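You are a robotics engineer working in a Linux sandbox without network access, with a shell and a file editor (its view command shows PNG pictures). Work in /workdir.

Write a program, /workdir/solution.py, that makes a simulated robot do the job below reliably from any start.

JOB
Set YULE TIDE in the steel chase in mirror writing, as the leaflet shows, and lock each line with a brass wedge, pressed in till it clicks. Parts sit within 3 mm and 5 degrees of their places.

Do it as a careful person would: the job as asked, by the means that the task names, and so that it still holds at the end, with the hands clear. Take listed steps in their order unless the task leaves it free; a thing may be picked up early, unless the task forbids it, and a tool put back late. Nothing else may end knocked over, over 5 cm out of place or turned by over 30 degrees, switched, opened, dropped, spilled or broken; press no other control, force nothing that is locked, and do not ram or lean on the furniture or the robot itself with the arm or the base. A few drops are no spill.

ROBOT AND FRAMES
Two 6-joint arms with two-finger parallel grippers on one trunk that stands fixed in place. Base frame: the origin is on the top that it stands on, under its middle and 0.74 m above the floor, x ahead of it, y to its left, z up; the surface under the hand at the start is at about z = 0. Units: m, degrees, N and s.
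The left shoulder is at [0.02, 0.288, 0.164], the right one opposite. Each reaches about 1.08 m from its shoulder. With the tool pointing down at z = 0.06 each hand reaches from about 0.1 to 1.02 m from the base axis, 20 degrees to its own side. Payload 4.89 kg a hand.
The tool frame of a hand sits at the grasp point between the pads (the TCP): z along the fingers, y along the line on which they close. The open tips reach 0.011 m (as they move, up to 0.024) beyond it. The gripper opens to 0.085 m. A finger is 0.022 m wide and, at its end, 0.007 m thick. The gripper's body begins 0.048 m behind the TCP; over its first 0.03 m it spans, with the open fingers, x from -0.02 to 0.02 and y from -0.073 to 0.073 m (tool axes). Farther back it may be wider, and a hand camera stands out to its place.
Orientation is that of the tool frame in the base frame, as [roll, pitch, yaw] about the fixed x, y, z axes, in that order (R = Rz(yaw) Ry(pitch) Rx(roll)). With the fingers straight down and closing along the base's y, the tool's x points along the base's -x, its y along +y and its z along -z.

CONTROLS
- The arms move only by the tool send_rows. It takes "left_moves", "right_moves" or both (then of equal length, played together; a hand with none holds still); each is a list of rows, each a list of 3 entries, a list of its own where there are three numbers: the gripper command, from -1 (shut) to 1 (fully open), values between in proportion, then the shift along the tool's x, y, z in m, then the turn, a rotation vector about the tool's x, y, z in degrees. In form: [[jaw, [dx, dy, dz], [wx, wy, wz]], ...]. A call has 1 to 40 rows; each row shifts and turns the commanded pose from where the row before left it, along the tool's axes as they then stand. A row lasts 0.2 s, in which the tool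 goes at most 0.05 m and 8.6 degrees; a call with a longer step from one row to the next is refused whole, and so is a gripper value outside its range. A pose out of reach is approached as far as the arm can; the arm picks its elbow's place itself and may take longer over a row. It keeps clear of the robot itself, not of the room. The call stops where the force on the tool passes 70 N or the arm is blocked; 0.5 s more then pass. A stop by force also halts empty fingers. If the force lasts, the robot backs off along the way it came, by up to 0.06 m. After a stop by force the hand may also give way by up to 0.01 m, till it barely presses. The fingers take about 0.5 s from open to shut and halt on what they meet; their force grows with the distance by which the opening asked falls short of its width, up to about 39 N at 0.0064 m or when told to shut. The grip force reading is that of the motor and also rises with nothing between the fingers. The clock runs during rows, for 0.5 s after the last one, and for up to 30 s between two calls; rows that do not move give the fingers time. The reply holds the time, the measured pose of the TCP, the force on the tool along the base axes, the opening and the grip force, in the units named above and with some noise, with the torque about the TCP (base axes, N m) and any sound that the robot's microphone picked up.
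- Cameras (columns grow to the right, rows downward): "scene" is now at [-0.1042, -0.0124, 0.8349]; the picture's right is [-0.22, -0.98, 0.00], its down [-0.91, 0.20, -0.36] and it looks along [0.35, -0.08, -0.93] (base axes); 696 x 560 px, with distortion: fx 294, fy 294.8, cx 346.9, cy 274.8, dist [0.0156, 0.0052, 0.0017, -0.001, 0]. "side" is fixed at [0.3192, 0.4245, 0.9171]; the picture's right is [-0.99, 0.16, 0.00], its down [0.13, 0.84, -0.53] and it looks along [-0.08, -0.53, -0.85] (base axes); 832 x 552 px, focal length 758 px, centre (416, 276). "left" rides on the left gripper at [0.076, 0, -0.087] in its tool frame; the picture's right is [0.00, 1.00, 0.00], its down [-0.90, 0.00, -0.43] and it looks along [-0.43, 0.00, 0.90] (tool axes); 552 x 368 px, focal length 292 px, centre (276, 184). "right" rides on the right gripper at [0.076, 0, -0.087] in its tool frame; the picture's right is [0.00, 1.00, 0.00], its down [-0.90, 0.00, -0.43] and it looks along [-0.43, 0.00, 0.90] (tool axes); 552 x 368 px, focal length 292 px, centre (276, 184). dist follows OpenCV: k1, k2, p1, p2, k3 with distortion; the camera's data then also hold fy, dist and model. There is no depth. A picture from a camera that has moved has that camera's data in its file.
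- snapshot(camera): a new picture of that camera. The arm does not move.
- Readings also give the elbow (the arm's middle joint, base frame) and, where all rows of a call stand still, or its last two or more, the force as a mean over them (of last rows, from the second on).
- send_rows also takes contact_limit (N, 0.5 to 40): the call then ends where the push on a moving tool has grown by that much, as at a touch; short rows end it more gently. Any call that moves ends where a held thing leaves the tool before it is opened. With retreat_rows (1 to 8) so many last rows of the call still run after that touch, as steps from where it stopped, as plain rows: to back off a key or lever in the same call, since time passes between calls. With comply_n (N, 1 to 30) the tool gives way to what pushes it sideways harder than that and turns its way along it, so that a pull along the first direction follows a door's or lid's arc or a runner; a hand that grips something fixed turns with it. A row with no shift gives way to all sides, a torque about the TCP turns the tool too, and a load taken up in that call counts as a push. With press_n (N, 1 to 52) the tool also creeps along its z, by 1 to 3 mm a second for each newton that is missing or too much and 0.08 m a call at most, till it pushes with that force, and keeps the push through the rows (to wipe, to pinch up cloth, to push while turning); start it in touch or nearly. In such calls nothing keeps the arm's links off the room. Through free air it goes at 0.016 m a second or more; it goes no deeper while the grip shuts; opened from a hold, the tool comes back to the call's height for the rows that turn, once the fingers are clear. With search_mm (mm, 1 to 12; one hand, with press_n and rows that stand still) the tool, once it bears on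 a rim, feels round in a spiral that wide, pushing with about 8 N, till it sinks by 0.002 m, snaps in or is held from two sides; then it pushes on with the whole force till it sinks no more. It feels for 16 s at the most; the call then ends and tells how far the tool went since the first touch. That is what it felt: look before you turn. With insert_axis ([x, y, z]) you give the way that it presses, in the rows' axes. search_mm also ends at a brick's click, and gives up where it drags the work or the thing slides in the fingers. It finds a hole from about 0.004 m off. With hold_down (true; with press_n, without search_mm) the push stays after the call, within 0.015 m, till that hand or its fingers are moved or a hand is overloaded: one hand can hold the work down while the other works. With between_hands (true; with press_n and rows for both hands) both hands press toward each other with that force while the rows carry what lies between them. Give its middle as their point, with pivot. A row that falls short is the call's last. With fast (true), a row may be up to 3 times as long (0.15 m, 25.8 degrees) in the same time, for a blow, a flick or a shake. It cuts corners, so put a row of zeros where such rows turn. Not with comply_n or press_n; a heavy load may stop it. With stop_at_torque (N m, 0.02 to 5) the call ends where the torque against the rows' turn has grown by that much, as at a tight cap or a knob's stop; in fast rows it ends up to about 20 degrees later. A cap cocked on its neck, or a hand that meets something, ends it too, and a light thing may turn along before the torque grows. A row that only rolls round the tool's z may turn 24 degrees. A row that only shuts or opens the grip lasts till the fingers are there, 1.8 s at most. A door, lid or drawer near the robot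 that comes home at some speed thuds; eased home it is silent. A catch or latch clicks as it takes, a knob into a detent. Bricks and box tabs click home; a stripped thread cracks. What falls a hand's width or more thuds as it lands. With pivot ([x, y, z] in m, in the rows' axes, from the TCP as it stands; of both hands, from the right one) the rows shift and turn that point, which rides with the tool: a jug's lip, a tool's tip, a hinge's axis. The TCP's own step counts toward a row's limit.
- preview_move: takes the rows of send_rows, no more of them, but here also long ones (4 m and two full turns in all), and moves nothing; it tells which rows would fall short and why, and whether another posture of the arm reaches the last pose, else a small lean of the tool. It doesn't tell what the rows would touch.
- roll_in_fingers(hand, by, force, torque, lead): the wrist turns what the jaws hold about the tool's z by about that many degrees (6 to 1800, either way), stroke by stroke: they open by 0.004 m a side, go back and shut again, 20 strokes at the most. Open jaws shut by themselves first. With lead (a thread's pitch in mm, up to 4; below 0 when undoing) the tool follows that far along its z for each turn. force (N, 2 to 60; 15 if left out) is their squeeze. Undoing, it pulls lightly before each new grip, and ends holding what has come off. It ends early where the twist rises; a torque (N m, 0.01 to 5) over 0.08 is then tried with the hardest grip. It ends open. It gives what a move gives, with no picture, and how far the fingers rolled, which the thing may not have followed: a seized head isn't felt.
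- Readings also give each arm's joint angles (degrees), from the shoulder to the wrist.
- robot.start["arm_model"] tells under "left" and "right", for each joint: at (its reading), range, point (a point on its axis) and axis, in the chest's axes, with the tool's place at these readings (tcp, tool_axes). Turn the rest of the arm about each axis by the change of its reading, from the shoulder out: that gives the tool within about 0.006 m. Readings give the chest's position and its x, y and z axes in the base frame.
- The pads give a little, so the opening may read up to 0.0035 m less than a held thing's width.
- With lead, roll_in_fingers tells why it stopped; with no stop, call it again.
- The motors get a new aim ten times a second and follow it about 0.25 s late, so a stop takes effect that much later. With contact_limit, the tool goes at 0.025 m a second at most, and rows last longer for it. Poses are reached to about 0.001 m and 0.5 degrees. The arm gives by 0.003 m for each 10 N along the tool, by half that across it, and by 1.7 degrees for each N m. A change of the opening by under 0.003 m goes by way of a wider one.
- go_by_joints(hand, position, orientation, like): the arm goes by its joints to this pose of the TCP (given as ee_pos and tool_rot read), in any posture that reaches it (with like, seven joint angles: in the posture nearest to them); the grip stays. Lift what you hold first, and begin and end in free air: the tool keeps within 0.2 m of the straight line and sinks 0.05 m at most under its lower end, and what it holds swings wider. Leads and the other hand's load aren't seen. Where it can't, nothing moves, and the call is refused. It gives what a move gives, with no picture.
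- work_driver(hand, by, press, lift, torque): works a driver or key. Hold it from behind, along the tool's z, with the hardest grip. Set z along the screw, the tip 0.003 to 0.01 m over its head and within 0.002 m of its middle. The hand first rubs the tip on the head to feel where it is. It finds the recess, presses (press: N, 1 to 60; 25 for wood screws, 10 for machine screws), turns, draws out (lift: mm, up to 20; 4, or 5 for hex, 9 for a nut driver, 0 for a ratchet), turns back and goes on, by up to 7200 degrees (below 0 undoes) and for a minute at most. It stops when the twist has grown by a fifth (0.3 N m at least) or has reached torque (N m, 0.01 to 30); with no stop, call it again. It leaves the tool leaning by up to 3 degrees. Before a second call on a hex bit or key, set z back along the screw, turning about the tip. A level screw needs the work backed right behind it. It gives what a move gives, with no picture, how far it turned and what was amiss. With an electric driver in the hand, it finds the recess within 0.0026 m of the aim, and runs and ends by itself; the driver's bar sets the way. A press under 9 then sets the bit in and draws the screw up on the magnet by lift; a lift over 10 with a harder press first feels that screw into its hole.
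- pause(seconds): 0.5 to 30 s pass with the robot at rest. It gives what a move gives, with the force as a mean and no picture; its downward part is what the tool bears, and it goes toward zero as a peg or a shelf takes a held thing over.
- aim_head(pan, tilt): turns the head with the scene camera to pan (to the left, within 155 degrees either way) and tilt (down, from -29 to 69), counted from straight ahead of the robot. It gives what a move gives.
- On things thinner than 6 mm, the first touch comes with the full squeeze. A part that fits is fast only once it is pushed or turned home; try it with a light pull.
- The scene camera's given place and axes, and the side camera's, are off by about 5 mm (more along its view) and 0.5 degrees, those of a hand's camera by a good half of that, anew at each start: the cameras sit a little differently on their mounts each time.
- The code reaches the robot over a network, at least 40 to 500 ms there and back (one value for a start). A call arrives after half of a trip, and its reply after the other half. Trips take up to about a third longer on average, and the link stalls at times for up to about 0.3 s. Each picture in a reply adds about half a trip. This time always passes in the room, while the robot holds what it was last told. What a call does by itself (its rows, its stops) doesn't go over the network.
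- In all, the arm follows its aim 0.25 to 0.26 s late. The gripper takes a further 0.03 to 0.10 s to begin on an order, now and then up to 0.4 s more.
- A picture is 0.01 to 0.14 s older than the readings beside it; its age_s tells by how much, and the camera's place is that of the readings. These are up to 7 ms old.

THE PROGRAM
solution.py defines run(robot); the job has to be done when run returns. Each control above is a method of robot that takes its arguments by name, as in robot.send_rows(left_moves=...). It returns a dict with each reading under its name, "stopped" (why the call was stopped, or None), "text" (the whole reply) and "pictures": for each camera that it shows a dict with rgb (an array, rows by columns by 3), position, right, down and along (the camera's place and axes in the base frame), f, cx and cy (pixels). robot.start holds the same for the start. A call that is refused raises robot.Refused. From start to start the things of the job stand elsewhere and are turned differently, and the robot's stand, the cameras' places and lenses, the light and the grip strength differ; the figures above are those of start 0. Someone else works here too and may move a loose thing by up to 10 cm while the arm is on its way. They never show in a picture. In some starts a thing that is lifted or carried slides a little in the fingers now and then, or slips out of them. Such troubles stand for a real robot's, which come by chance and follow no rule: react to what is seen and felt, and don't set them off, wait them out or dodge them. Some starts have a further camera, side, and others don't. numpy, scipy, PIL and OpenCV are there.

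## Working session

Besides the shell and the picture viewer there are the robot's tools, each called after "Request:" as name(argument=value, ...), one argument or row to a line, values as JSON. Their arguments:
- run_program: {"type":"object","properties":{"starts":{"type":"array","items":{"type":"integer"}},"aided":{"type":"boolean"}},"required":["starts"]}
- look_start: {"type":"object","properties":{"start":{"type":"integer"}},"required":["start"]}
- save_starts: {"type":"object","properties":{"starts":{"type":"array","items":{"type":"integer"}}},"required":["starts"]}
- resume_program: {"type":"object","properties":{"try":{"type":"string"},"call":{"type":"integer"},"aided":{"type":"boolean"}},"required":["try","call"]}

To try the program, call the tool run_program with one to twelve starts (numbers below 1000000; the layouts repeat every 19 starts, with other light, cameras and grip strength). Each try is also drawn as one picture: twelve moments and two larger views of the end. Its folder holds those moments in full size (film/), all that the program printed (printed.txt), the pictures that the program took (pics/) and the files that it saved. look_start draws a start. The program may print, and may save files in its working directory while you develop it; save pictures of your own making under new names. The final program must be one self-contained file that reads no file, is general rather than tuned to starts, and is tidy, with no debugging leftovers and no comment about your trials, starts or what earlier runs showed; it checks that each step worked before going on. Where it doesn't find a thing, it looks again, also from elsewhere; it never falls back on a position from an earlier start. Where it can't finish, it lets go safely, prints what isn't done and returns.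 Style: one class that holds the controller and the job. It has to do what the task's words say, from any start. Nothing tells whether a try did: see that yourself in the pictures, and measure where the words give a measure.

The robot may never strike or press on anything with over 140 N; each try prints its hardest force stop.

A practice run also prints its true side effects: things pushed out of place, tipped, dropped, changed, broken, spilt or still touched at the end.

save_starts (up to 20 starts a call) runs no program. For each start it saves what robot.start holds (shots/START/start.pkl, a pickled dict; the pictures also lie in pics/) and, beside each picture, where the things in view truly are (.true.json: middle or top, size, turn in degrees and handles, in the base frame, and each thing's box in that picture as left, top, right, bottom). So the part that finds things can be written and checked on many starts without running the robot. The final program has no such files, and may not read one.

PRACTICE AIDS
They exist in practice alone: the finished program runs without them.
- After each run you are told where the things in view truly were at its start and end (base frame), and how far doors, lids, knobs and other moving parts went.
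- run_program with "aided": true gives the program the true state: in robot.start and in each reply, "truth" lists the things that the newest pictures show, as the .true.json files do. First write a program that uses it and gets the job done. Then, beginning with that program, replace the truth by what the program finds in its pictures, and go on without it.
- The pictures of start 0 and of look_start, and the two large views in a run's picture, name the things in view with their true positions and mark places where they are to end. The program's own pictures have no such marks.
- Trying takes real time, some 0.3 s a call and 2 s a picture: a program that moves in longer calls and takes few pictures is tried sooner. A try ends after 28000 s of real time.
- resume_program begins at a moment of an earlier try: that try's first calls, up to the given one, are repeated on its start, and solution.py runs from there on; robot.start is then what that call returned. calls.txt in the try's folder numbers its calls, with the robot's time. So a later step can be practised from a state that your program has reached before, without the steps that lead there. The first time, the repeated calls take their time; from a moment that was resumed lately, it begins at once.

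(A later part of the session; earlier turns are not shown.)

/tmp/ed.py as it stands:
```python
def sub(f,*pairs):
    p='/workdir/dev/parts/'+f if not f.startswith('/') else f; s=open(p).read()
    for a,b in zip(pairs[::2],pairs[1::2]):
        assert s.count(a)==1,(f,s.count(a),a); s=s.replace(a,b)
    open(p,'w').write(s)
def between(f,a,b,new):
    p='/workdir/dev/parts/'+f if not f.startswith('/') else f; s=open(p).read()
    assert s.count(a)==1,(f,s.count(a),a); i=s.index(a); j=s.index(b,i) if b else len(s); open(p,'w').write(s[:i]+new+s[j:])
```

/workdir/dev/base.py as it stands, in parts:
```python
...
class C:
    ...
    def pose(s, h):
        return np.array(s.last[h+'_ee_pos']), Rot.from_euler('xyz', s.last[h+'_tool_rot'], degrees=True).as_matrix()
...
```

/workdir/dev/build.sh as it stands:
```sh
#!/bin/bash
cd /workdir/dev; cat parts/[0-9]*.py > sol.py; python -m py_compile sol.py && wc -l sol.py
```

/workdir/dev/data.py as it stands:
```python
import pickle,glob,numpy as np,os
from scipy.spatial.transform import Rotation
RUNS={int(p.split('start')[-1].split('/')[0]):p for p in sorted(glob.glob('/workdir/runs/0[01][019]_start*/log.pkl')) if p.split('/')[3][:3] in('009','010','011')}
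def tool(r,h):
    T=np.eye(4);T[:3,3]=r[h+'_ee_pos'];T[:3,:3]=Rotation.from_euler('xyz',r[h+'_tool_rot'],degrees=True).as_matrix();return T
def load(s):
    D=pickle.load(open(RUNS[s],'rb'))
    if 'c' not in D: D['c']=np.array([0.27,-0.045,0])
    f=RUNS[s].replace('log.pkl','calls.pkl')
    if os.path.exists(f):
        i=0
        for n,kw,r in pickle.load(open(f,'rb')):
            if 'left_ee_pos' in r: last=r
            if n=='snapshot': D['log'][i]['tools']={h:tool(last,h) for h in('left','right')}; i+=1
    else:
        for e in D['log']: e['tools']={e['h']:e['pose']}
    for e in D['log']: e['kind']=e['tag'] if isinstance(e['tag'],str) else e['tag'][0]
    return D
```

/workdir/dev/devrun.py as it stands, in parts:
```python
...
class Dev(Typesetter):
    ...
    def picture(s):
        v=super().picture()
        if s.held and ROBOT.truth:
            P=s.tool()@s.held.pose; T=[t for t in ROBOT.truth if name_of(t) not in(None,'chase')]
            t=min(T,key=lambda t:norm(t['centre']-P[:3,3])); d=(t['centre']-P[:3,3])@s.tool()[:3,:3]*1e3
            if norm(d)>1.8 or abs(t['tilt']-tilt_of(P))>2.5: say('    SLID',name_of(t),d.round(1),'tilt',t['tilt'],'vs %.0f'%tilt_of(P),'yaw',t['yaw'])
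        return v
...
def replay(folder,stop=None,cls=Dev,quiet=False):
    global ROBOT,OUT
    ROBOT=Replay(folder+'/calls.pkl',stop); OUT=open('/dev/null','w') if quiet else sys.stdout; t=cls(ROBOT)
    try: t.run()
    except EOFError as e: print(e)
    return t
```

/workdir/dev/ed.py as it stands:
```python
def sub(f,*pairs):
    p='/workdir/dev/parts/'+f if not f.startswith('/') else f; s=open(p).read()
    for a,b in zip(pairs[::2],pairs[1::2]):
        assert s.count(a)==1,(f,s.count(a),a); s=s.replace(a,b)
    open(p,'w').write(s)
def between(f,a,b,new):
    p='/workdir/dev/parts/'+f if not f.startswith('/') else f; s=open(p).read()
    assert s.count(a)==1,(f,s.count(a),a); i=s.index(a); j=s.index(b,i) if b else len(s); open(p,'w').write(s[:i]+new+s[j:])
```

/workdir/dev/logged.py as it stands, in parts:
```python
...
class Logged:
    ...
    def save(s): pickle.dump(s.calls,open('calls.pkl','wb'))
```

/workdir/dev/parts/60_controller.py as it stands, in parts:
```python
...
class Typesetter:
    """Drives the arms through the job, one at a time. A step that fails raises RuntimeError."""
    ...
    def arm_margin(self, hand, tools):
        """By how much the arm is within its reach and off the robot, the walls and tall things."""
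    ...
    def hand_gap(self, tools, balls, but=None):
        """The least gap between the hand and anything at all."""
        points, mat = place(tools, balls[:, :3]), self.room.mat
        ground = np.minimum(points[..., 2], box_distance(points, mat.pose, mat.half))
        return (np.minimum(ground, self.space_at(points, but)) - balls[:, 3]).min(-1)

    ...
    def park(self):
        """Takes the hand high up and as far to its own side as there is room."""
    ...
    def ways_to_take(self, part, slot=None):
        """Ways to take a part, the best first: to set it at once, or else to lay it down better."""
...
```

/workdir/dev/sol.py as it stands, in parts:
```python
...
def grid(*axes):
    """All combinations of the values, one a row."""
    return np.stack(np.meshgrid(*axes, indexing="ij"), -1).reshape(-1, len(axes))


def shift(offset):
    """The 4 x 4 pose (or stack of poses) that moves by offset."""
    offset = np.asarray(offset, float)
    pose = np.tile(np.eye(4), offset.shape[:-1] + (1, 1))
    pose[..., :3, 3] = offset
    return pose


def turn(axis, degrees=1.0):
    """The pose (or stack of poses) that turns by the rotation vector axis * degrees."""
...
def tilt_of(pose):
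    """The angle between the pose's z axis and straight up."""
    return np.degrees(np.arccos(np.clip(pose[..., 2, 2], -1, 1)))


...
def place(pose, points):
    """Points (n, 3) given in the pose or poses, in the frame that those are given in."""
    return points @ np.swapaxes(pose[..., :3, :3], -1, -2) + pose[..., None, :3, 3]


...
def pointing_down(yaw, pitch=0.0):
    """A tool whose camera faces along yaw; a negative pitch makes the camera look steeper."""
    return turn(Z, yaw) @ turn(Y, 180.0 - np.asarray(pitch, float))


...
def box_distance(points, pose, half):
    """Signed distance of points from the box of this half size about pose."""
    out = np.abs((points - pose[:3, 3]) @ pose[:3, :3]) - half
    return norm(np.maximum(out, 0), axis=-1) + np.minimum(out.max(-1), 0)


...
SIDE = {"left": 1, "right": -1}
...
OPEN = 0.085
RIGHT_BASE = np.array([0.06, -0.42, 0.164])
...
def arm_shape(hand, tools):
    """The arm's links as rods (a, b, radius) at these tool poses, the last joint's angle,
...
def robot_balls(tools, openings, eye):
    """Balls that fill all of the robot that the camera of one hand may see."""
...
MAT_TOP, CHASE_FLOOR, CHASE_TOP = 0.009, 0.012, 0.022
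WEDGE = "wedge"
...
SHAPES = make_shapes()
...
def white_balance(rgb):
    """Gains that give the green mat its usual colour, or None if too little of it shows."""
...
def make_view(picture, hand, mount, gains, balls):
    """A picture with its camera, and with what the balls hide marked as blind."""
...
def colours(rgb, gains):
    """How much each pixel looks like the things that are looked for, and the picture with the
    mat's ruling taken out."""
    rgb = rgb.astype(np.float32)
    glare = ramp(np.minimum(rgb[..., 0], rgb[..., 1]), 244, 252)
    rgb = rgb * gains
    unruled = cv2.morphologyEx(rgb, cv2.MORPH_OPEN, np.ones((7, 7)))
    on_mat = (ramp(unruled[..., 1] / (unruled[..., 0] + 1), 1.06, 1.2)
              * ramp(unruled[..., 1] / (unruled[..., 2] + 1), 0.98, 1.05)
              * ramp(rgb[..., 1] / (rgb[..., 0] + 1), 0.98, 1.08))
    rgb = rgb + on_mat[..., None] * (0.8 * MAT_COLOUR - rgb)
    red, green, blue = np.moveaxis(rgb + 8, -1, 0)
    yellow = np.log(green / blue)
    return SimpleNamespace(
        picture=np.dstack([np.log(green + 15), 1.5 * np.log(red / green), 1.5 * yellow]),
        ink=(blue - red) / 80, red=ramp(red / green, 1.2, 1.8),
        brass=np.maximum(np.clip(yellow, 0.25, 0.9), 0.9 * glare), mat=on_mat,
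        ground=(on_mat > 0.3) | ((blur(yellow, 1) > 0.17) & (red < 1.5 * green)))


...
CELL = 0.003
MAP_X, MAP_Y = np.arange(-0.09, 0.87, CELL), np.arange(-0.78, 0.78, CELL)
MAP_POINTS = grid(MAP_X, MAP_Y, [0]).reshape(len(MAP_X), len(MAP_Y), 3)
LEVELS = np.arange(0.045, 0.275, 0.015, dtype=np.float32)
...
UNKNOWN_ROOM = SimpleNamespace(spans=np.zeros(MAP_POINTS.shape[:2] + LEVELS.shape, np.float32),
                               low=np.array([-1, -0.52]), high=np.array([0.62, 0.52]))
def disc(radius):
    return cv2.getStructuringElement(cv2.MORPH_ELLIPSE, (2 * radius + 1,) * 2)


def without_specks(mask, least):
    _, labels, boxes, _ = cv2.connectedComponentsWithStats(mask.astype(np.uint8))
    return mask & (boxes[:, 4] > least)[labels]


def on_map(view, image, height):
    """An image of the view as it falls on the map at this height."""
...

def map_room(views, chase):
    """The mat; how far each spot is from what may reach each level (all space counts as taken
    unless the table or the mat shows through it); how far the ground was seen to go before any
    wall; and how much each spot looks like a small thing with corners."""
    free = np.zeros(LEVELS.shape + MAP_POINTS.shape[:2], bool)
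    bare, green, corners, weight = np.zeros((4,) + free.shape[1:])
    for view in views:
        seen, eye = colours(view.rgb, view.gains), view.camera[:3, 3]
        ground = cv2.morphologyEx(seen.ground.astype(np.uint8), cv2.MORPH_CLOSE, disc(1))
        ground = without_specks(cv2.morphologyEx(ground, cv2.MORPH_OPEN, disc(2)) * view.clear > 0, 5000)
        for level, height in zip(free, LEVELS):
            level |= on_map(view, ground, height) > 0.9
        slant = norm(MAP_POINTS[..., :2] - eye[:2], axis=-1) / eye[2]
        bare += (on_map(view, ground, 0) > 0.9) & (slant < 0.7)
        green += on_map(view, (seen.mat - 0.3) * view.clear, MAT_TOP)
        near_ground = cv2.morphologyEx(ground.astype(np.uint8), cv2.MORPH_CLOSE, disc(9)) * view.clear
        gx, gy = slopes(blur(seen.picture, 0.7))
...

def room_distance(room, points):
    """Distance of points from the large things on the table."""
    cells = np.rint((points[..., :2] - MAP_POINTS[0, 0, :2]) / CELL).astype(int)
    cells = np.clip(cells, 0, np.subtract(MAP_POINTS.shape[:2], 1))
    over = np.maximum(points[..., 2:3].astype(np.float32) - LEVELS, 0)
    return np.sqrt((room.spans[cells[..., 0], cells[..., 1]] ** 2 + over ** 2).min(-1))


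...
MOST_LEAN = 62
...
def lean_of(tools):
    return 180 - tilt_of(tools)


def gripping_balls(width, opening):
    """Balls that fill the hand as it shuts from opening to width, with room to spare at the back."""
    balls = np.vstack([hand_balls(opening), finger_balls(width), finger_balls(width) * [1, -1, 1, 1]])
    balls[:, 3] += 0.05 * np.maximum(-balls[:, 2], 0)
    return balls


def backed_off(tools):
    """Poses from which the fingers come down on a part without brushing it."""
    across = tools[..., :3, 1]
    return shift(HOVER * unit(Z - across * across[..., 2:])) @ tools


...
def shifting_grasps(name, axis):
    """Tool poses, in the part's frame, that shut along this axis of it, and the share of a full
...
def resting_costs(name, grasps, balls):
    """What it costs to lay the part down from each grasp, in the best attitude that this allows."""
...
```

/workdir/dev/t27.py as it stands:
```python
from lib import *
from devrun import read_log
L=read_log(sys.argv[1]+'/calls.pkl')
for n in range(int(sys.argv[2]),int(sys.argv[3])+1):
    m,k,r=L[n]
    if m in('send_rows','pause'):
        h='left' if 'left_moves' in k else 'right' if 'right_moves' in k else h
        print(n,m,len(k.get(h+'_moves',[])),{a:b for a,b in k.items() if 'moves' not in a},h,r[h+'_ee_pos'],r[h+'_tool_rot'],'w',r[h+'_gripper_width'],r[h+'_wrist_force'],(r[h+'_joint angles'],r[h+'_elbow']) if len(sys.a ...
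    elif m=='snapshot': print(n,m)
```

View /workdir/tmp/m.png

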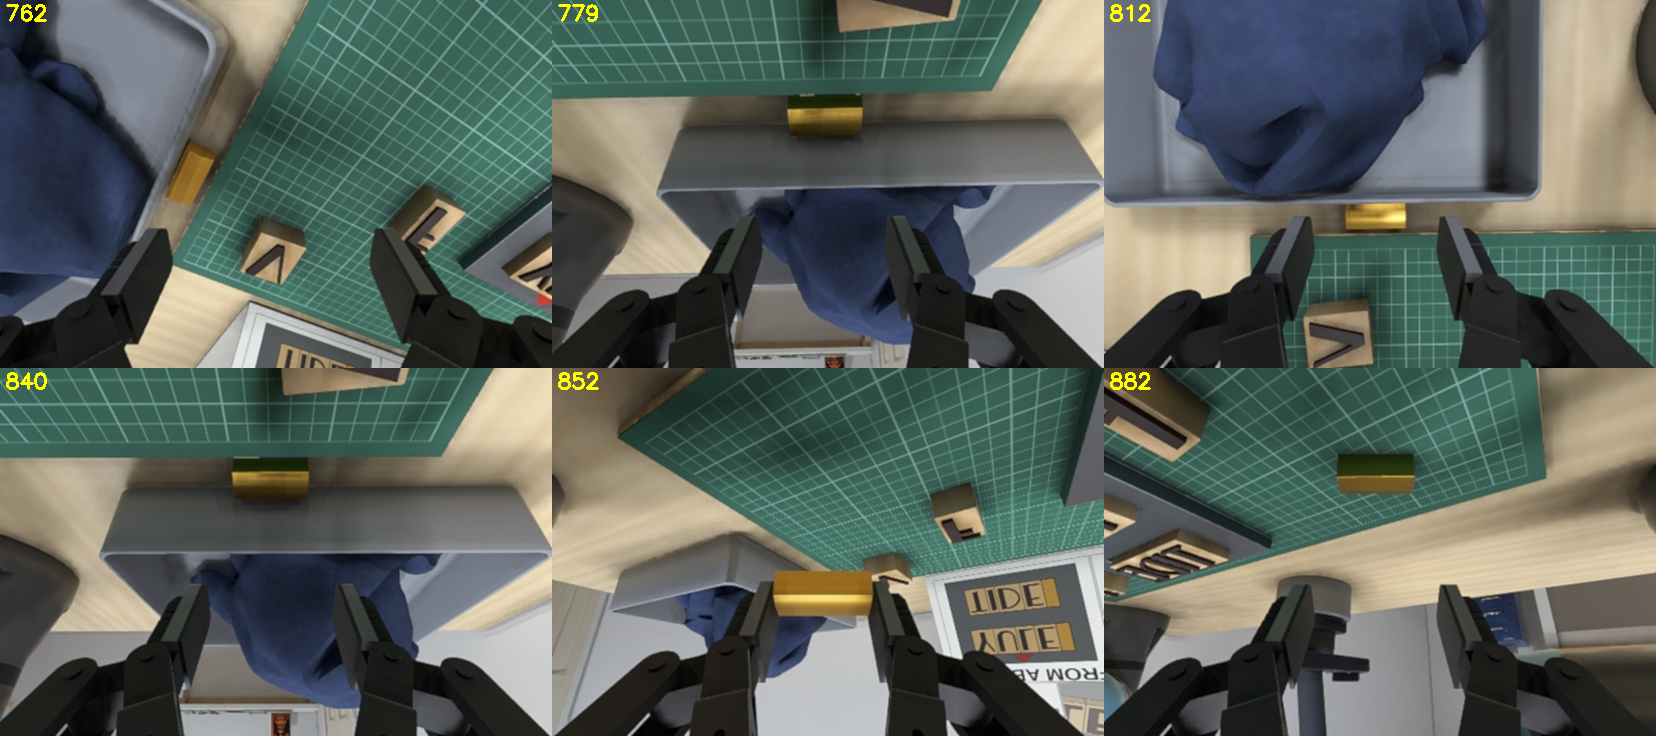

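```bash
cd /workdir/dev; cat > t29.py <<'E'
# why is there no way to take a part
from lib import *
class Fake:
    Refused=KeyError
    def __init__(s):
        s.T={h:shift([0.5,0.25*SIDE[h],0.31])@pointing_down(0) for h in SIDE}; s.w=dict.fromkeys(SIDE,OPEN); s.start=s.read(); s.n=0; s.rows=0; s.hold=0
    def read(s):
        r=dict(text='',stopped=None)
        for h,T in s.T.items(): r[h+'_ee_pos']=T[:3,3].copy(); r[h+'_tool_rot']=Rotation.from_matrix(T[:3,:3]).as_euler('xyz',degrees=True); r[h+'_gripper_width']=s.w[h]
        return r
    def send_rows(s,**kw):
        s.n+=1
        for h in SIDE:
            for j,d,w in kw.get(h+'_moves',[]):
                assert norm(d)<=0.05 and norm(w)<=8.6
                s.T[h]=s.T[h]@shift(d)@turn(w); s.w[h]=max((j+1)/2*OPEN,s.hold); s.rows+=1
        return s.read()
    def preview_move(s,**kw): return dict(text='every row is in reach')
    def pause(s,**kw): return s.read()
def setup(s):
    R,parts,chase,_=pickle.load(open(sorted(glob.glob(f'../runs/*_start{s}/room1.pkl'))[-1],'rb'))
    f=Fake(); t=Typesetter(f); t.room=R; t.chase=chase; t.loose=parts
    for h in SIDE: t.hand=h; t.park()
    return f,t
if __name__=='__main__':
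    f,t=setup(int(sys.argv[1])); xy=np.array(sys.argv[2:4],float)/1e3
    part=min(t.loose,key=lambda p:norm(p.pose[:2,3]-xy)); print(part.name,part.pose[:3,3],tilt_of(part.pose),'parks',[p[:3,3].round(2) for p in t.parks.values()],t.room.low,t.room.high)
    for axis,width in enumerate(2*SHAPES[part.name].half):
        g,hold=shifting_grasps(part.name,axis); c=resting_costs(part.name,g,gripping_balls(width,width+0.014))
        ok=(hold>0.35)&(c<np.inf)&(lean_of(part.pose@g)<MOST_LEAN); T=part.pose@g[ok]
        if not ok.any(): continue
        gap=t.hand_gap(T,gripping_balls(width,width+0.008),part)
        for h in SIDE:
            m=np.minimum(t.arm_margin(h,T),t.arm_margin(h,backed_off(T))); i=np.minimum(m,(gap-0.0015)*3).argmax()
            print('axis',axis,h,'n',ok.sum(),'gap ok',(gap>0.0015).sum(),'arm ok',(m>0).sum(),'both',((gap>0.0015)&(m>0)).sum(),'best gap %.4f m %.3f'%(gap[i],m[i]),'z',T[i,:3,2].round(2),'x',T[i,:3,0].round(2),'slack %.3f'%arm_shape(h,T[i])[2])
    print([(w.hand,round(w.cost,1)) for w in t.ways_to_take(part,t.slots[4] if part.name==WEDGE else None)][:10])
E
python t29.py 0 239 -412; python t29.py 7 275 -369; python t29.py 18 211 -398;  python t29.py 16 232 317; grep -A12 "way wedge" ../runs/014_start0/trace.txt | tail -22 | cut -c1-170
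```

```text
wedge [ 0.2377 -0.4106  0.0095] 0.0 parks [array([0.42, 0.39, 0.31]), array([ 0.42, -0.45,  0.31])] [-1.    -0.698] [0.653 0.551]
axis 0 left n 619 gap ok 46 arm ok 2 both 0 best gap 0.0003 m -0.005 z [ 0. -0. -1.] x [ 0.15 -0.99  0.  ] slack 0.001
axis 0 right n 619 gap ok 46 arm ok 15 both 0 best gap 0.0007 m -0.016 z [ 0.12 -0.76 -0.64] x [ 0.1  -0.64  0.77] slack -0.015
axis 1 left n 302 gap ok 140 arm ok 16 both 0 best gap 0.0028 m -0.002 z [-0.34 -0.05 -0.94] x [-0.93 -0.14  0.34] slack 0.045
axis 1 right n 302 gap ok 140 arm ok 70 both 4 best gap 0.0050 m 0.009 z [-0.34 -0.05 -0.94] x [-0.93 -0.14  0.34] slack 0.018
[('right', np.float64(12.8)), ('right', np.float64(13.2)), ('right', np.float64(13.6)), ('right', np.float64(13.9)), ('right', np.float64(14.1)), ('right', np.float64(14.2)), ('right', np.float64(14.6)), ('right', np.float64(14.9))]
U [ 0.2749 -0.3678  0.0115] 0.0 parks [array([0.42, 0.45, 0.31]), array([ 0.42, -0.33,  0.31])] [-1.   -0.52] [0.704 0.596]
axis 0 left n 593 gap ok 47 arm ok 304 both 8 best gap 0.0035 m 0.006 z [ 0.  0. -1.] x [-0.39 -0.92 -0.  ] slack 0.070
axis 0 right n 593 gap ok 47 arm ok 190 both 0 best gap 0.0004 m 0.001 z [-0.07 -0.16 -0.98] x [-0.38 -0.91  0.17] slack 0.007
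axis 1 left n 545 gap ok 197 arm ok 62 both 38 best gap 0.0103 m 0.019 z [ 0.16 -0.07 -0.98] x [ 0.91 -0.38  0.17] slack 0.065
axis 1 right n 545 gap ok 197 arm ok 0 both 0 best gap 0.0145 m -0.017 z [-0.  0. -1.] x [-0.92  0.39  0.  ] slack -0.017
[('left', np.float64(13.7)), ('left', np.float64(13.7)), ('left', np.float64(13.7)), ('left', np.float64(13.7)), ('left', np.float64(14.7)), ('left', np.float64(14.7)), ('left', np.float64(14.7)), ('left', np.float64(14.7)), ('left', np.float64(16.4)), ('left', np.float64(16.5))]
T [ 0.2104 -0.3987  0.0186] 22.15864586718525 parks [array([0.42, 0.33, 0.31]), array([ 0.42, -0.45,  0.31])] [-1.   -0.74] [0.653 0.52 ]
axis 0 left n 538 gap ok 249 arm ok 0 both 0 best gap -0.0010 m -0.039 z [-0.47  0.15 -0.87] x [ 0.8   0.49 -0.34] slack -0.003
axis 0 right n 538 gap ok 249 arm ok 197 both 4 best gap 0.0037 m 0.007 z [-0.47  0.15 -0.87] x [ 0.8   0.49 -0.34] slack 0.034
axis 1 left n 555 gap ok 323 arm ok 0 both 0 best gap 0.0140 m -0.016 z [ 0.06  0.22 -0.97] x [ 0.37 -0.91 -0.18] slack -0.015
axis 1 right n 555 gap ok 323 arm ok 0 both 0 best gap -0.0072 m -0.027 z [-0.13  0.65 -0.75] x [ 0.35 -0.68 -0.65] slack -0.008
[('right', np.float64(12.7)), ('right', np.float64(13.3)), ('right', np.float64(13.5)), ('right', np.float64(14.1)), ('right', np.float64(14.5)), ('right', np.float64(15.1)), ('right', np.float64(15.4)), ('right', np.float64(16.0))]
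D [0.2316 0.3172 0.0169] 13.629199247419692 parks [array([0.42, 0.45, 0.31]), array([ 0.42, -0.39,  0.31])] [-1.   -0.56] [0.653 0.599]
axis 0 left n 594 gap ok 202 arm ok 292 both 0 best gap -0.0009 m 0.014 z [-0.71  0.51 -0.48] x [-0.26  0.44  0.86] slack 0.121
axis 0 right n 594 gap ok 202 arm ok 199 both 0 best gap -0.0009 m 0.002 z [-0.71  0.51 -0.48] x [-0.26  0.44  0.86] slack 0.006
axis 1 left n 573 gap ok 303 arm ok 0 both 0 best gap 0.0046 m -0.031 z [ 0.   -0.24 -0.97] x [ 0.65  0.74 -0.18] slack -0.030
axis 1 right n 573 gap ok 303 arm ok 12 both 0 best gap 0.0046 m -0.003 z [ 0.   -0.24 -0.97] x [ 0.65  0.74 -0.18] slack 0.015
[]
[523]   way wedge right c10.4 shift lean20 ax0 sp14
[528]     pick_up wedge q0.93 d [0.3 0.  0. ] [ 0.   0.  -0.1] 
[544] LAID wedge [ 0.216 -0.204  0.018] t0 lean20
[553]   identify 2 wedge t0 q0.86 sure [ 0.216 -0.203  0.018] {} | true wedge t0 err [-1.   0.7 -0.5] dyaw -0.2
[553]   way wedge right c0.7 SET lean0 ax1 sp14
[558]     pick_up wedge q0.52 d [1.4 0.4 0. ] [0.  0.  2.1] 
[563] INSERT wedge right clock 953
[567]     follow_chase chase q1.00 d [ 0.3 -0.5  0. ] [ 0.  0. -0.] 
[575]      feel False [-0.1 -0.1  5.4] [ 0.  -0.1  0. ] [-0.6, 0.2, -0.9] 
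[576] stopped: stopped in row 3 (right hand): it sank and bears again, or is held from two sides; the commanded pose is now t
[576] text: heard: snap
[576]      search False [ 0.7 -0.   0.4] [ 0.1 -0.3 -0.1] [-1.0, 0.3, 0.1] stopped in row 3 (right hand): it sank and bears again, or is held from two sides; the com
[583]      press True [-5.5  0.  33.5]  [-1.4, -3.2, 12.7] 
[589]     follow_chase chase q1.05 d [-0.1 -0.4  0. ] [0.  0.  0.3] 
[598]   identify 2 T t0 q0.98 sure [ 0.419 -0.105  0.02 ] {} | true T t0 err [-0.6  1.7 -0.5] dyaw -0.7
[598]   way T right c0.3 SET lean0 ax1 sp14
[603]     pick_up T q0.97 d [-0.1  0.1  0. ] [0.  0.  0.3] 
```

```bash
cd /workdir/dev; tail -32 ../runs/014_start0/trace.txt | cut -c1-170; python t27.py ../runs/014_start0 755 790 | cut -c1-120
```

```text
[712]      feel False [-4.   0.5  9. ] [-0.  -0.3 -0.1] [-0.7, -0.1, -1.1] 
[713] stopped: stopped in row 3 (left hand): it sank and bears again, or is held from two sides; the commanded pose is now th
[713]      search False [-4.1 -0.3  0.2] [0.6 0.3 0.4] [-0.3, 0.0, 0.7] stopped in row 3 (left hand): it sank and bears again, or is held from two sides; the comm
[715]      feel True [ 3.5 -0.2  0.8] [0.7 0.4 0.3] [1.2, 2.2, 0.6] 
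[722]     follow_chase chase q1.00 d [0.5 0.8 0. ] [0.  0.  0.1] 
[722]     is_seated I q0.78 d [1.2 0.8 0. ] [0.  0.  0.7] 
[731]   identify 2 E t0 q0.78 sure [0.079 0.112 0.012] {} | true E t0 err [ 0.6  1.5 -0.5] dyaw -0.2
[731]   way E right c1.7 SET lean0 ax1 sp14
[738]     pick_up E q0.82 d [0.7 0.7 0. ] [ 0.   0.  -0.1] 
[745] INSERT E right clock 1263
[749]     follow_chase chase q0.89 d [ 0.4 -1.   0. ] [ 0.  0. -0.] 
[755]      feel False [-4.9 -0.   0.4] [-0.1  0.1 -0.2] [-0.7, 0.3, 1.8] 
[757]      feel True [ 3.4 -0.1  1.4] [ 0.   0.2 -0.3] [0.6, 2.5, 0.7] 
[766]     follow_chase chase q1.15 d [0.3 0.2 0. ] [ 0.  0. -0.] 
[766]     is_seated I q0.63 d [1.5 0.1 0. ] [ 0.   0.  -0.3] 
[766]     is_seated D q0.79 d [ 1.6 -0.   0. ] [0.  0.  0.3] 
[779]   identify 2 wedge t0 q0.97 sure [ 0.238 -0.41   0.01 ] {} | true wedge t0 err [-1.1  1.6 -0.5] dyaw -0.3
[779] SETBACK there is no way to take the wedge
[791]   identify 2 wedge t0 q0.96 sure [ 0.238 -0.411  0.01 ] {} | true wedge t0 err [-1.1  1.5 -0.5] dyaw -0.4
[791] SETBACK there is no way to take the wedge
[803]   identify 2 wedge t0 q0.95 sure [ 0.238 -0.41   0.01 ] {} | true wedge t0 err [-1.2  1.6 -0.5] dyaw -0.4
[803] SETBACK there is no way to take the wedge
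[815]   identify 2 wedge t0 q0.96 sure [ 0.238 -0.41   0.01 ] {} | true wedge t0 err [-1.1  1.6 -0.5] dyaw -0.4
[815] SETBACK there is no way to take the wedge
[827]   identify 2 wedge t0 q0.97 sure [ 0.238 -0.411  0.01 ] {} | true wedge t0 err [-1.   1.4 -0.5] dyaw -0.1
[827] SETBACK there is no way to take the wedge
[839]   identify 2 wedge t0 q0.97 sure [ 0.238 -0.411  0.01 ] {} | true wedge t0 err [-1.1  1.5 -0.5] dyaw -0.1
[839] SETBACK there is no way to take the wedge
[851]   identify 2 wedge t0 q0.97 sure [ 0.238 -0.41   0.01 ] {} | true wedge t0 err [-1.   1.5 -0.5] dyaw -0.2
[851] SETBACK there is no way to take the wedge
[863]   identify 2 wedge t0 q0.94 sure [ 0.238 -0.41   0.01 ] {} | true wedge t0 err [-1.2  1.8 -0.5] dyaw -0.2
[863] SETBACK there is no way to take the wedge
755 send_rows 9 {'contact_limit': 4} right [0.2358, -0.0078, 0.0466] [-179.9, -0.1, 89.7] w 0.0421 [-0.7, 0.3, 1.8]  sto
756 send_rows 1 {} right [0.236, -0.0077, 0.0474] [-179.9, -0.1, 89.7] w 0.0421 [-0.3, 0.8, -0.3]  
757 send_rows 10 {'contact_limit': 4} right [0.2357, -0.0162, 0.0476] [-180.0, -0.2, 89.6] w 0.0421 [0.6, 2.5, 0.7]  
758 send_rows 1 {} right [0.2357, -0.0164, 0.0476] [-179.9, 0.3, 89.7] w 0.054 [-0.6, -0.6, -0.3]  
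759 send_rows 3 {} right [0.235, -0.0174, 0.1171] [-179.9, 0.2, 89.6] w 0.054 [-0.3, 0.4, -0.7]  
760 send_rows 1 {} right [0.2351, -0.0173, 0.1168] [-179.8, 0.3, 89.6] w 0.0848 [0.4, 0.2, 0.7]  
762 send_rows 17 {} right [0.4227, -0.4188, 0.31] [179.8, -0.1, -179.9] w 0.0848 [-0.2, 0.7, 0.1]  
764 send_rows 17 {} left [0.2906, -0.044, 0.0985] [179.9, 5.0, -104.8] w 0.0852 [0.6, -0.2, -0.4]  
765 pause 0 {'seconds': 0.5} left [0.2909, -0.0437, 0.0986] [179.9, 5.0, -104.8] w 0.0852 [0.7, 0.4, 1.1]  
766 snapshot
767 send_rows 1 {} left [0.291, -0.0426, 0.1097] [179.9, 4.9, -104.8] w 0.0852 [0.6, -0.2, -0.3]  
769 send_rows 17 {} left [0.4205, 0.389, 0.3124] [179.9, -0.1, 179.9] w 0.0852 [0.0, -0.9, -0.2]  
771 send_rows 9 {} right [0.2701, -0.411, 0.1091] [-179.9, -25.0, -179.9] w 0.0848 [0.4, -1.0, -0.1]  
772 pause 0 {'seconds': 0.5} right [0.2702, -0.4101, 0.1091] [-179.9, -25.0, -179.9] w 0.0848 [-0.2, 0.1, -0.2]  
773 snapshot
775 send_rows 2 {} right [0.2697, -0.4107, 0.1595] [-179.9, -24.9, -179.9] w 0.0848 [-0.9, 0.1, -0.3]  
776 send_rows 13 {} right [0.2481, -0.399, 0.1604] [-179.9, 19.9, 105.3] w 0.0848 [0.7, -0.2, -1.4]  
777 send_rows 2 {} right [0.247, -0.3997, 0.1287] [179.9, 20.0, 105.1] w 0.0848 [-0.3, -1.1, -0.1]  
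778 pause 0 {'seconds': 0.5} right [0.247, -0.3996, 0.1288] [179.8, 20.0, 105.1] w 0.0848 [1.0, 1.0, -0.5]  
779 snapshot
781 send_rows 2 {} right [0.2466, -0.3995, 0.1596] [179.8, 20.0, 105.1] w 0.0848 [0.2, -0.9, -0.4]  
782 send_rows 13 {} right [0.2696, -0.4104, 0.1599] [179.9, -24.9, -179.9] w 0.0848 [-0.5, -0.1, 0.9]  
783 send_rows 2 {} right [0.2698, -0.4107, 0.1085] [180.0, -25.0, 179.9] w 0.0848 [-0.5, 0.2, -0.2]  
784 pause 0 {'seconds': 0.5} right [0.2696, -0.4106, 0.1086] [-180.0, -24.8, 179.9] w 0.0848 [0.2, 0.3, -0.7]  
785 snapshot
787 send_rows 2 {} right [0.2695, -0.4104, 0.1598] [180.0, -24.7, 179.9] w 0.0848 [-0.4, 0.2, 0.7]  
788 send_rows 13 {} right [0.2488, -0.3998, 0.1604] [179.8, 19.9, 104.6] w 0.0848 [0.3, -0.1, -0.2]  
789 send_rows 2 {} right [0.2467, -0.3985, 0.1287] [179.9, 19.8, 104.7] w 0.0848 [0.3, 1.3, -0.3]  
790 pause 0 {'seconds': 0.5} right [0.2467, -0.3983, 0.1285] [179.9, 19.8, 104.8] w 0.0848 [0.9, -0.3, 0.2]  
```

```bash
cd /workdir/dev; cat > rd.py <<'E'
# views from the log of a run
from lib import *
from devrun import read_log
from data import tool
import re,os
def folder(s): return s if isinstance(s,str) and '/' in s else sorted(p for p in glob.glob(f'/workdir/runs/*_start{s}') if os.path.exists(p+'/room1.pkl'))[-1]
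def surveys(s): return [int(n) for n in re.findall(r'\[(\d+)\] SURVEY',open(folder(s)+'/trace.txt').read())]
def run_views(s,first=0,last=None,room=1):
    F=folder(s); R,parts,chase,mounts=pickle.load(open(F+f'/room{room}.pkl','rb')); last=last or surveys(s)[0]; G={}; V=[]
    with open(F+'/calls.pkl','rb') as f:
        for n in range(last+1):
            m,k,r=pickle.load(f)
            if 'left_ee_pos' in r: prev=r
            if m=='snapshot':
                h=k['camera']; pic=r['pictures'][h]
                if G.get(h) is None: G[h]=white_balance(pic['rgb'])
                if n>=first:
                    v=make_view(pic,h,mounts[h],G[h],robot_balls({g:tool(prev,g) for g in SIDE},{g:min(OPEN,prev[g+'_gripper_width']) for g in SIDE},h))
                    v.n=n; v.truth=r.get('truth'); v.tool=tool(prev,h); V.append(v)
    return V,chase
def things(V):
    T=[]
    for v in V:
        for t in v.truth or []:
            if not any(t['name']==u['name'] and norm(np.subtract(t['centre'],u['centre']))<0.01 for u in T): T.append(t)
    return T
def show_map(R,parts,s,T=()):
    H=((R.spans==0)*LEVELS).max(-1)
    im=cv2.applyColorMap(np.uint8(H/0.27*255),cv2.COLORMAP_TURBO)[...,::-1].copy(); im[H==0]=255
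    im=cv2.resize(im,None,fx=2,fy=2,interpolation=0)
    px=lambda p:np.int32(np.round((p[:,1::-1]-[MAP_Y[0],MAP_X[0]])/CELL*2+0.5))
    box=lambda pose,half,col:cv2.polylines(im,[cv2.convexHull(px(place(pose,grid([-1,1],[-1,1],[-1,1])*half)))],True,col)
    for p in parts: box(p.pose,SHAPES[p.name].half,(0,0,0))
    box(R.mat.pose,R.mat.half,(0,150,0))
    for t in T:
        if 'tray' in t['name']: box(shift(t['centre'])@turn(Z,t['yaw']),np.array(t['size'])/2,(255,0,255))
    im=im[::-1,::-1][40:,60:-60].copy(); cv2.putText(im,str(s),(10,30),0,1,(0,0,0),2); return im
E
cat > t30.py <<'E'
from rd import *
V,chase=run_views(0); print(len(V))
for s in (0,4,7,8,16,18):
    V,chase=run_views(s); print(s,[(t['name'],t.get('size'),t.get('foot_top_z')) for t in things(V) if 'shirt' in t['name']])
ims=[]
for s,i in ((0,3),(0,7),(4,3),(4,6),(7,3),(18,3)):
    V,chase=run_views(s); v=V[i]; c=colours(v.rgb,v.gains); sat=np.hypot(c.picture[...,1]+0*c.picture[...,2],c.picture[...,2])/1.5
    ims+=[np.uint8(np.clip(v.rgb*v.gains,0,255)),np.uint8(np.clip(sat*300,0,255))*(~c.ground)*v.clear]
save('../tmp/a.png',[cv2.resize(i,None,fx=0.7,fy=0.7) for i in ims],4)
E
python t30.py
```

```text
28
0 [('red t-shirt', None, None), ('white shirt tray', [0.2, 0.25, 0.05], [0.0, 0.05]), ('blue t-shirt', None, None), ('grey shirt tray', [0.2, 0.25, 0.05], [0.0, 0.05])]
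4 [('red t-shirt', None, None), ('white shirt tray', [0.2, 0.25, 0.05], [0.0, 0.05]), ('blue t-shirt', None, None), ('grey shirt tray', [0.2, 0.25, 0.05], [0.0, 0.05])]
7 [('red t-shirt', None, None), ('white shirt tray', [0.2, 0.25, 0.05], [0.0, 0.05]), ('blue t-shirt', None, None), ('grey shirt tray', [0.2, 0.25, 0.05], [0.0, 0.05])]
8 [('red t-shirt', None, None), ('white shirt tray', [0.2, 0.25, 0.05], [0.0, 0.05]), ('blue t-shirt', None, None), ('grey shirt tray', [0.2, 0.25, 0.05], [0.0, 0.05])]
16 [('red t-shirt', None, None), ('white shirt tray', [0.2, 0.25, 0.05], [0.0, 0.05]), ('blue t-shirt', None, None), ('grey shirt tray', [0.2, 0.25, 0.05], [0.0, 0.05])]
18 [('red t-shirt', None, None), ('white shirt tray', [0.2, 0.25, 0.05], [0.0, 0.05]), ('blue t-shirt', None, None), ('grey shirt tray', [0.2, 0.25, 0.05], [0.0, 0.05])]
```

View /workdir/tmp/a.png

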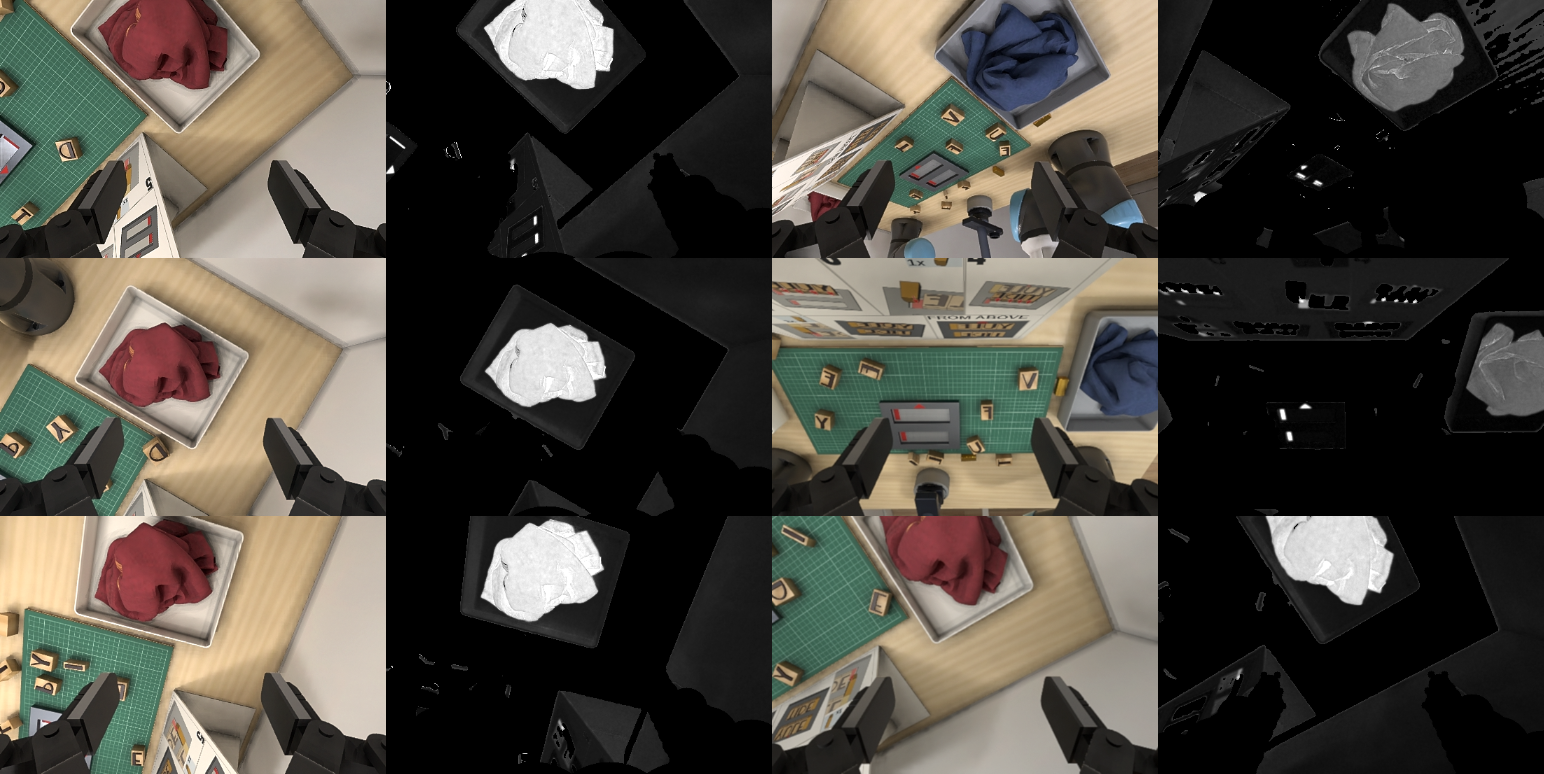

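```bash
cd /workdir/dev; cat > e2.py <<'E'
from ed import *
sub('40_vision.py','''    yellow = np.log(green / blue)
    return SimpleNamespace(
        picture=np.dstack([np.log(green + 15), 1.5 * np.log(red / green), 1.5 * yellow]),
''','''    pink, yellow = np.log(red / green), np.log(green / blue)
    return SimpleNamespace(
        picture=np.dstack([np.log(green + 15), 1.5 * pink, 1.5 * yellow]), vivid=np.hypot(pink, yellow),
''')
between('50_room.py','def map_room(','def room_distance','''def expanse(mask, view):
    """The large, unbroken stretches of a mask."""
    mask = cv2.morphologyEx(mask.astype(np.uint8), cv2.MORPH_CLOSE, disc(1))
    return without_specks(cv2.morphologyEx(mask, cv2.MORPH_OPEN, disc(2)) * view.clear > 0, 5000)


def map_room(views, chase):
    """The mat, how far the ground was seen to go before any wall, and how far each spot is from
    what may reach each level. Space is empty if the ground shows through it, or else something
    vivid in one view and something dull in another."""
    no_dull, no_vivid = np.zeros((2,) + LEVELS.shape + MAP_POINTS.shape[:2], bool)
    bare, green = np.zeros((2,) + MAP_POINTS.shape[:2])
    for view in views:
        seen, eye = colours(view.rgb, view.gains), view.camera[:3, 3]
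        ground = expanse(seen.ground, view)
        vivid, dull = (expanse(mask & ~seen.ground, view) for mask in (seen.vivid > 0.35, seen.vivid < 0.2))
        for level, height in enumerate(LEVELS):
            no_dull[level] |= on_map(view, ground | vivid, height) > 0.9
            no_vivid[level] |= on_map(view, ground | dull, height) > 0.9
        bare += (on_map(view, ground, 0) > 0.9) & (slant(view) < 0.7)
        green += on_map(view, (seen.mat - 0.3) * view.clear, MAT_TOP)
    free = no_dull & no_vivid
    free[-1] = True
    taken = ((bare == 0) | ~free[0]) & (box_distance(MAP_POINTS, chase, SHAPES["chase"].half) > 0.015)
    taken = without_specks(cv2.morphologyEx(taken.astype(np.uint8), cv2.MORPH_OPEN, disc(1)) > 0, 300)
    taken = cv2.morphologyEx(taken.astype(np.uint8), cv2.MORPH_CLOSE, np.ones((15, 15)))
    x, y = MAP_POINTS[..., 0], np.abs(MAP_POINTS[..., 1])
    robot = (np.hypot(x - RIGHT_BASE[0], y + RIGHT_BASE[1]) < 0.13) | (np.hypot(x, y) < 0.1) | (x < 0.03)
    heights = taken * ~robot * LEVELS[1:][free[1:].argmax(0)]
    ground = MAP_POINTS[without_specks(bare > 0, 2000), :2]
    (x, y), size, angle = cv2.minAreaRect(MAP_POINTS[without_specks(green > 0, 2000), :2].astype(np.float32))
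    return SimpleNamespace(
        spans=CELL * np.dstack([cv2.distanceTransform(np.uint8(heights < level), cv2.DIST_L2, 5)
                                for level in LEVELS]),
        low=np.minimum(UNKNOWN_ROOM.low, ground.min(0) + 0.04),
        high=np.maximum(UNKNOWN_ROOM.high, ground.max(0) - 0.04),
        mat=SimpleNamespace(pose=shift([x, y, 0]) @ turn(Z, angle), half=np.r_[np.add(size, CELL) / 2, MAT_TOP]))


''')
sub('50_room.py','def expanse(','''def slant(view):
    """How far from straight down the view sees each spot of the map, as a tangent."""
    return norm(MAP_POINTS[..., :2] - view.camera[:2, 3], axis=-1) / view.camera[2, 3]


def expanse(''','''        seen, eye = colours(view.rgb, view.gains), view.camera[:3, 3]
        ground = expanse''','''        seen = colours(view.rgb, view.gains)
        ground = expanse''')
E
cp -r parts parts_014; cp sol.py sol_014.py; python e2.py && ./build.sh; cat > t30.py <<'E'
from rd import *
for s in map(int,sys.argv[1:]):
    V,chase=run_views(s); t0=time.time(); R=map_room(V,chase); parts=pickle.load(open(folder(s)+'/room1.pkl','rb'))[1]
    pickle.dump((R,parts,chase),open(f'../tmp/map{s}.pkl','wb')); cv2.imwrite(f'../tmp/map{s}.png',show_map(R,parts,s,things(V))[...,::-1]); print(s,'%.1f s'%(time.time()-t0),R.low,R.high)
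E
./all.sh t30.py 0 2 3 4 5 6 7 8 11 13 16 18; cat > mm.py <<'E'
import sys,cv2
from geo import save
save('../tmp/a.png',[cv2.resize(cv2.imread(f'../tmp/{sys.argv[1]}{s}.png')[...,::-1],None,fx=float(sys.argv[3]),fy=float(sys.argv[3]),interpolation=cv2.INTER_AREA) for s in sys.argv[4:]],int(sys.argv[2]))
E
python mm.py map 3 0.7 0 2 3 4 5 6 7 8 11 13 16 18
```

```text
1364 sol.py
0 3.1 s [-1.    -0.698] [0.653 0.551]
3 2.6 s [-1.   -0.52] [0.701 0.539]
5 2.9 s [-1.   -0.52] [0.704 0.647]
7 2.7 s [-1.   -0.52] [0.704 0.596]
11 3.0 s [-1.    -0.719] [0.653 0.551]
16 2.9 s [-1.   -0.56] [0.653 0.599]
2 2.7 s [-1.   -0.53] [0.704 0.539]
4 2.9 s [-1.    -0.596] [0.62  0.599]
6 2.9 s [-1.   -0.52] [0.707 0.647]
8 2.9 s [-1.   -0.74] [0.707 0.52 ]
13 3.1 s [-1.    -0.722] [0.704 0.52 ]
18 3.0 s [-1.   -0.74] [0.653 0.52 ]
```

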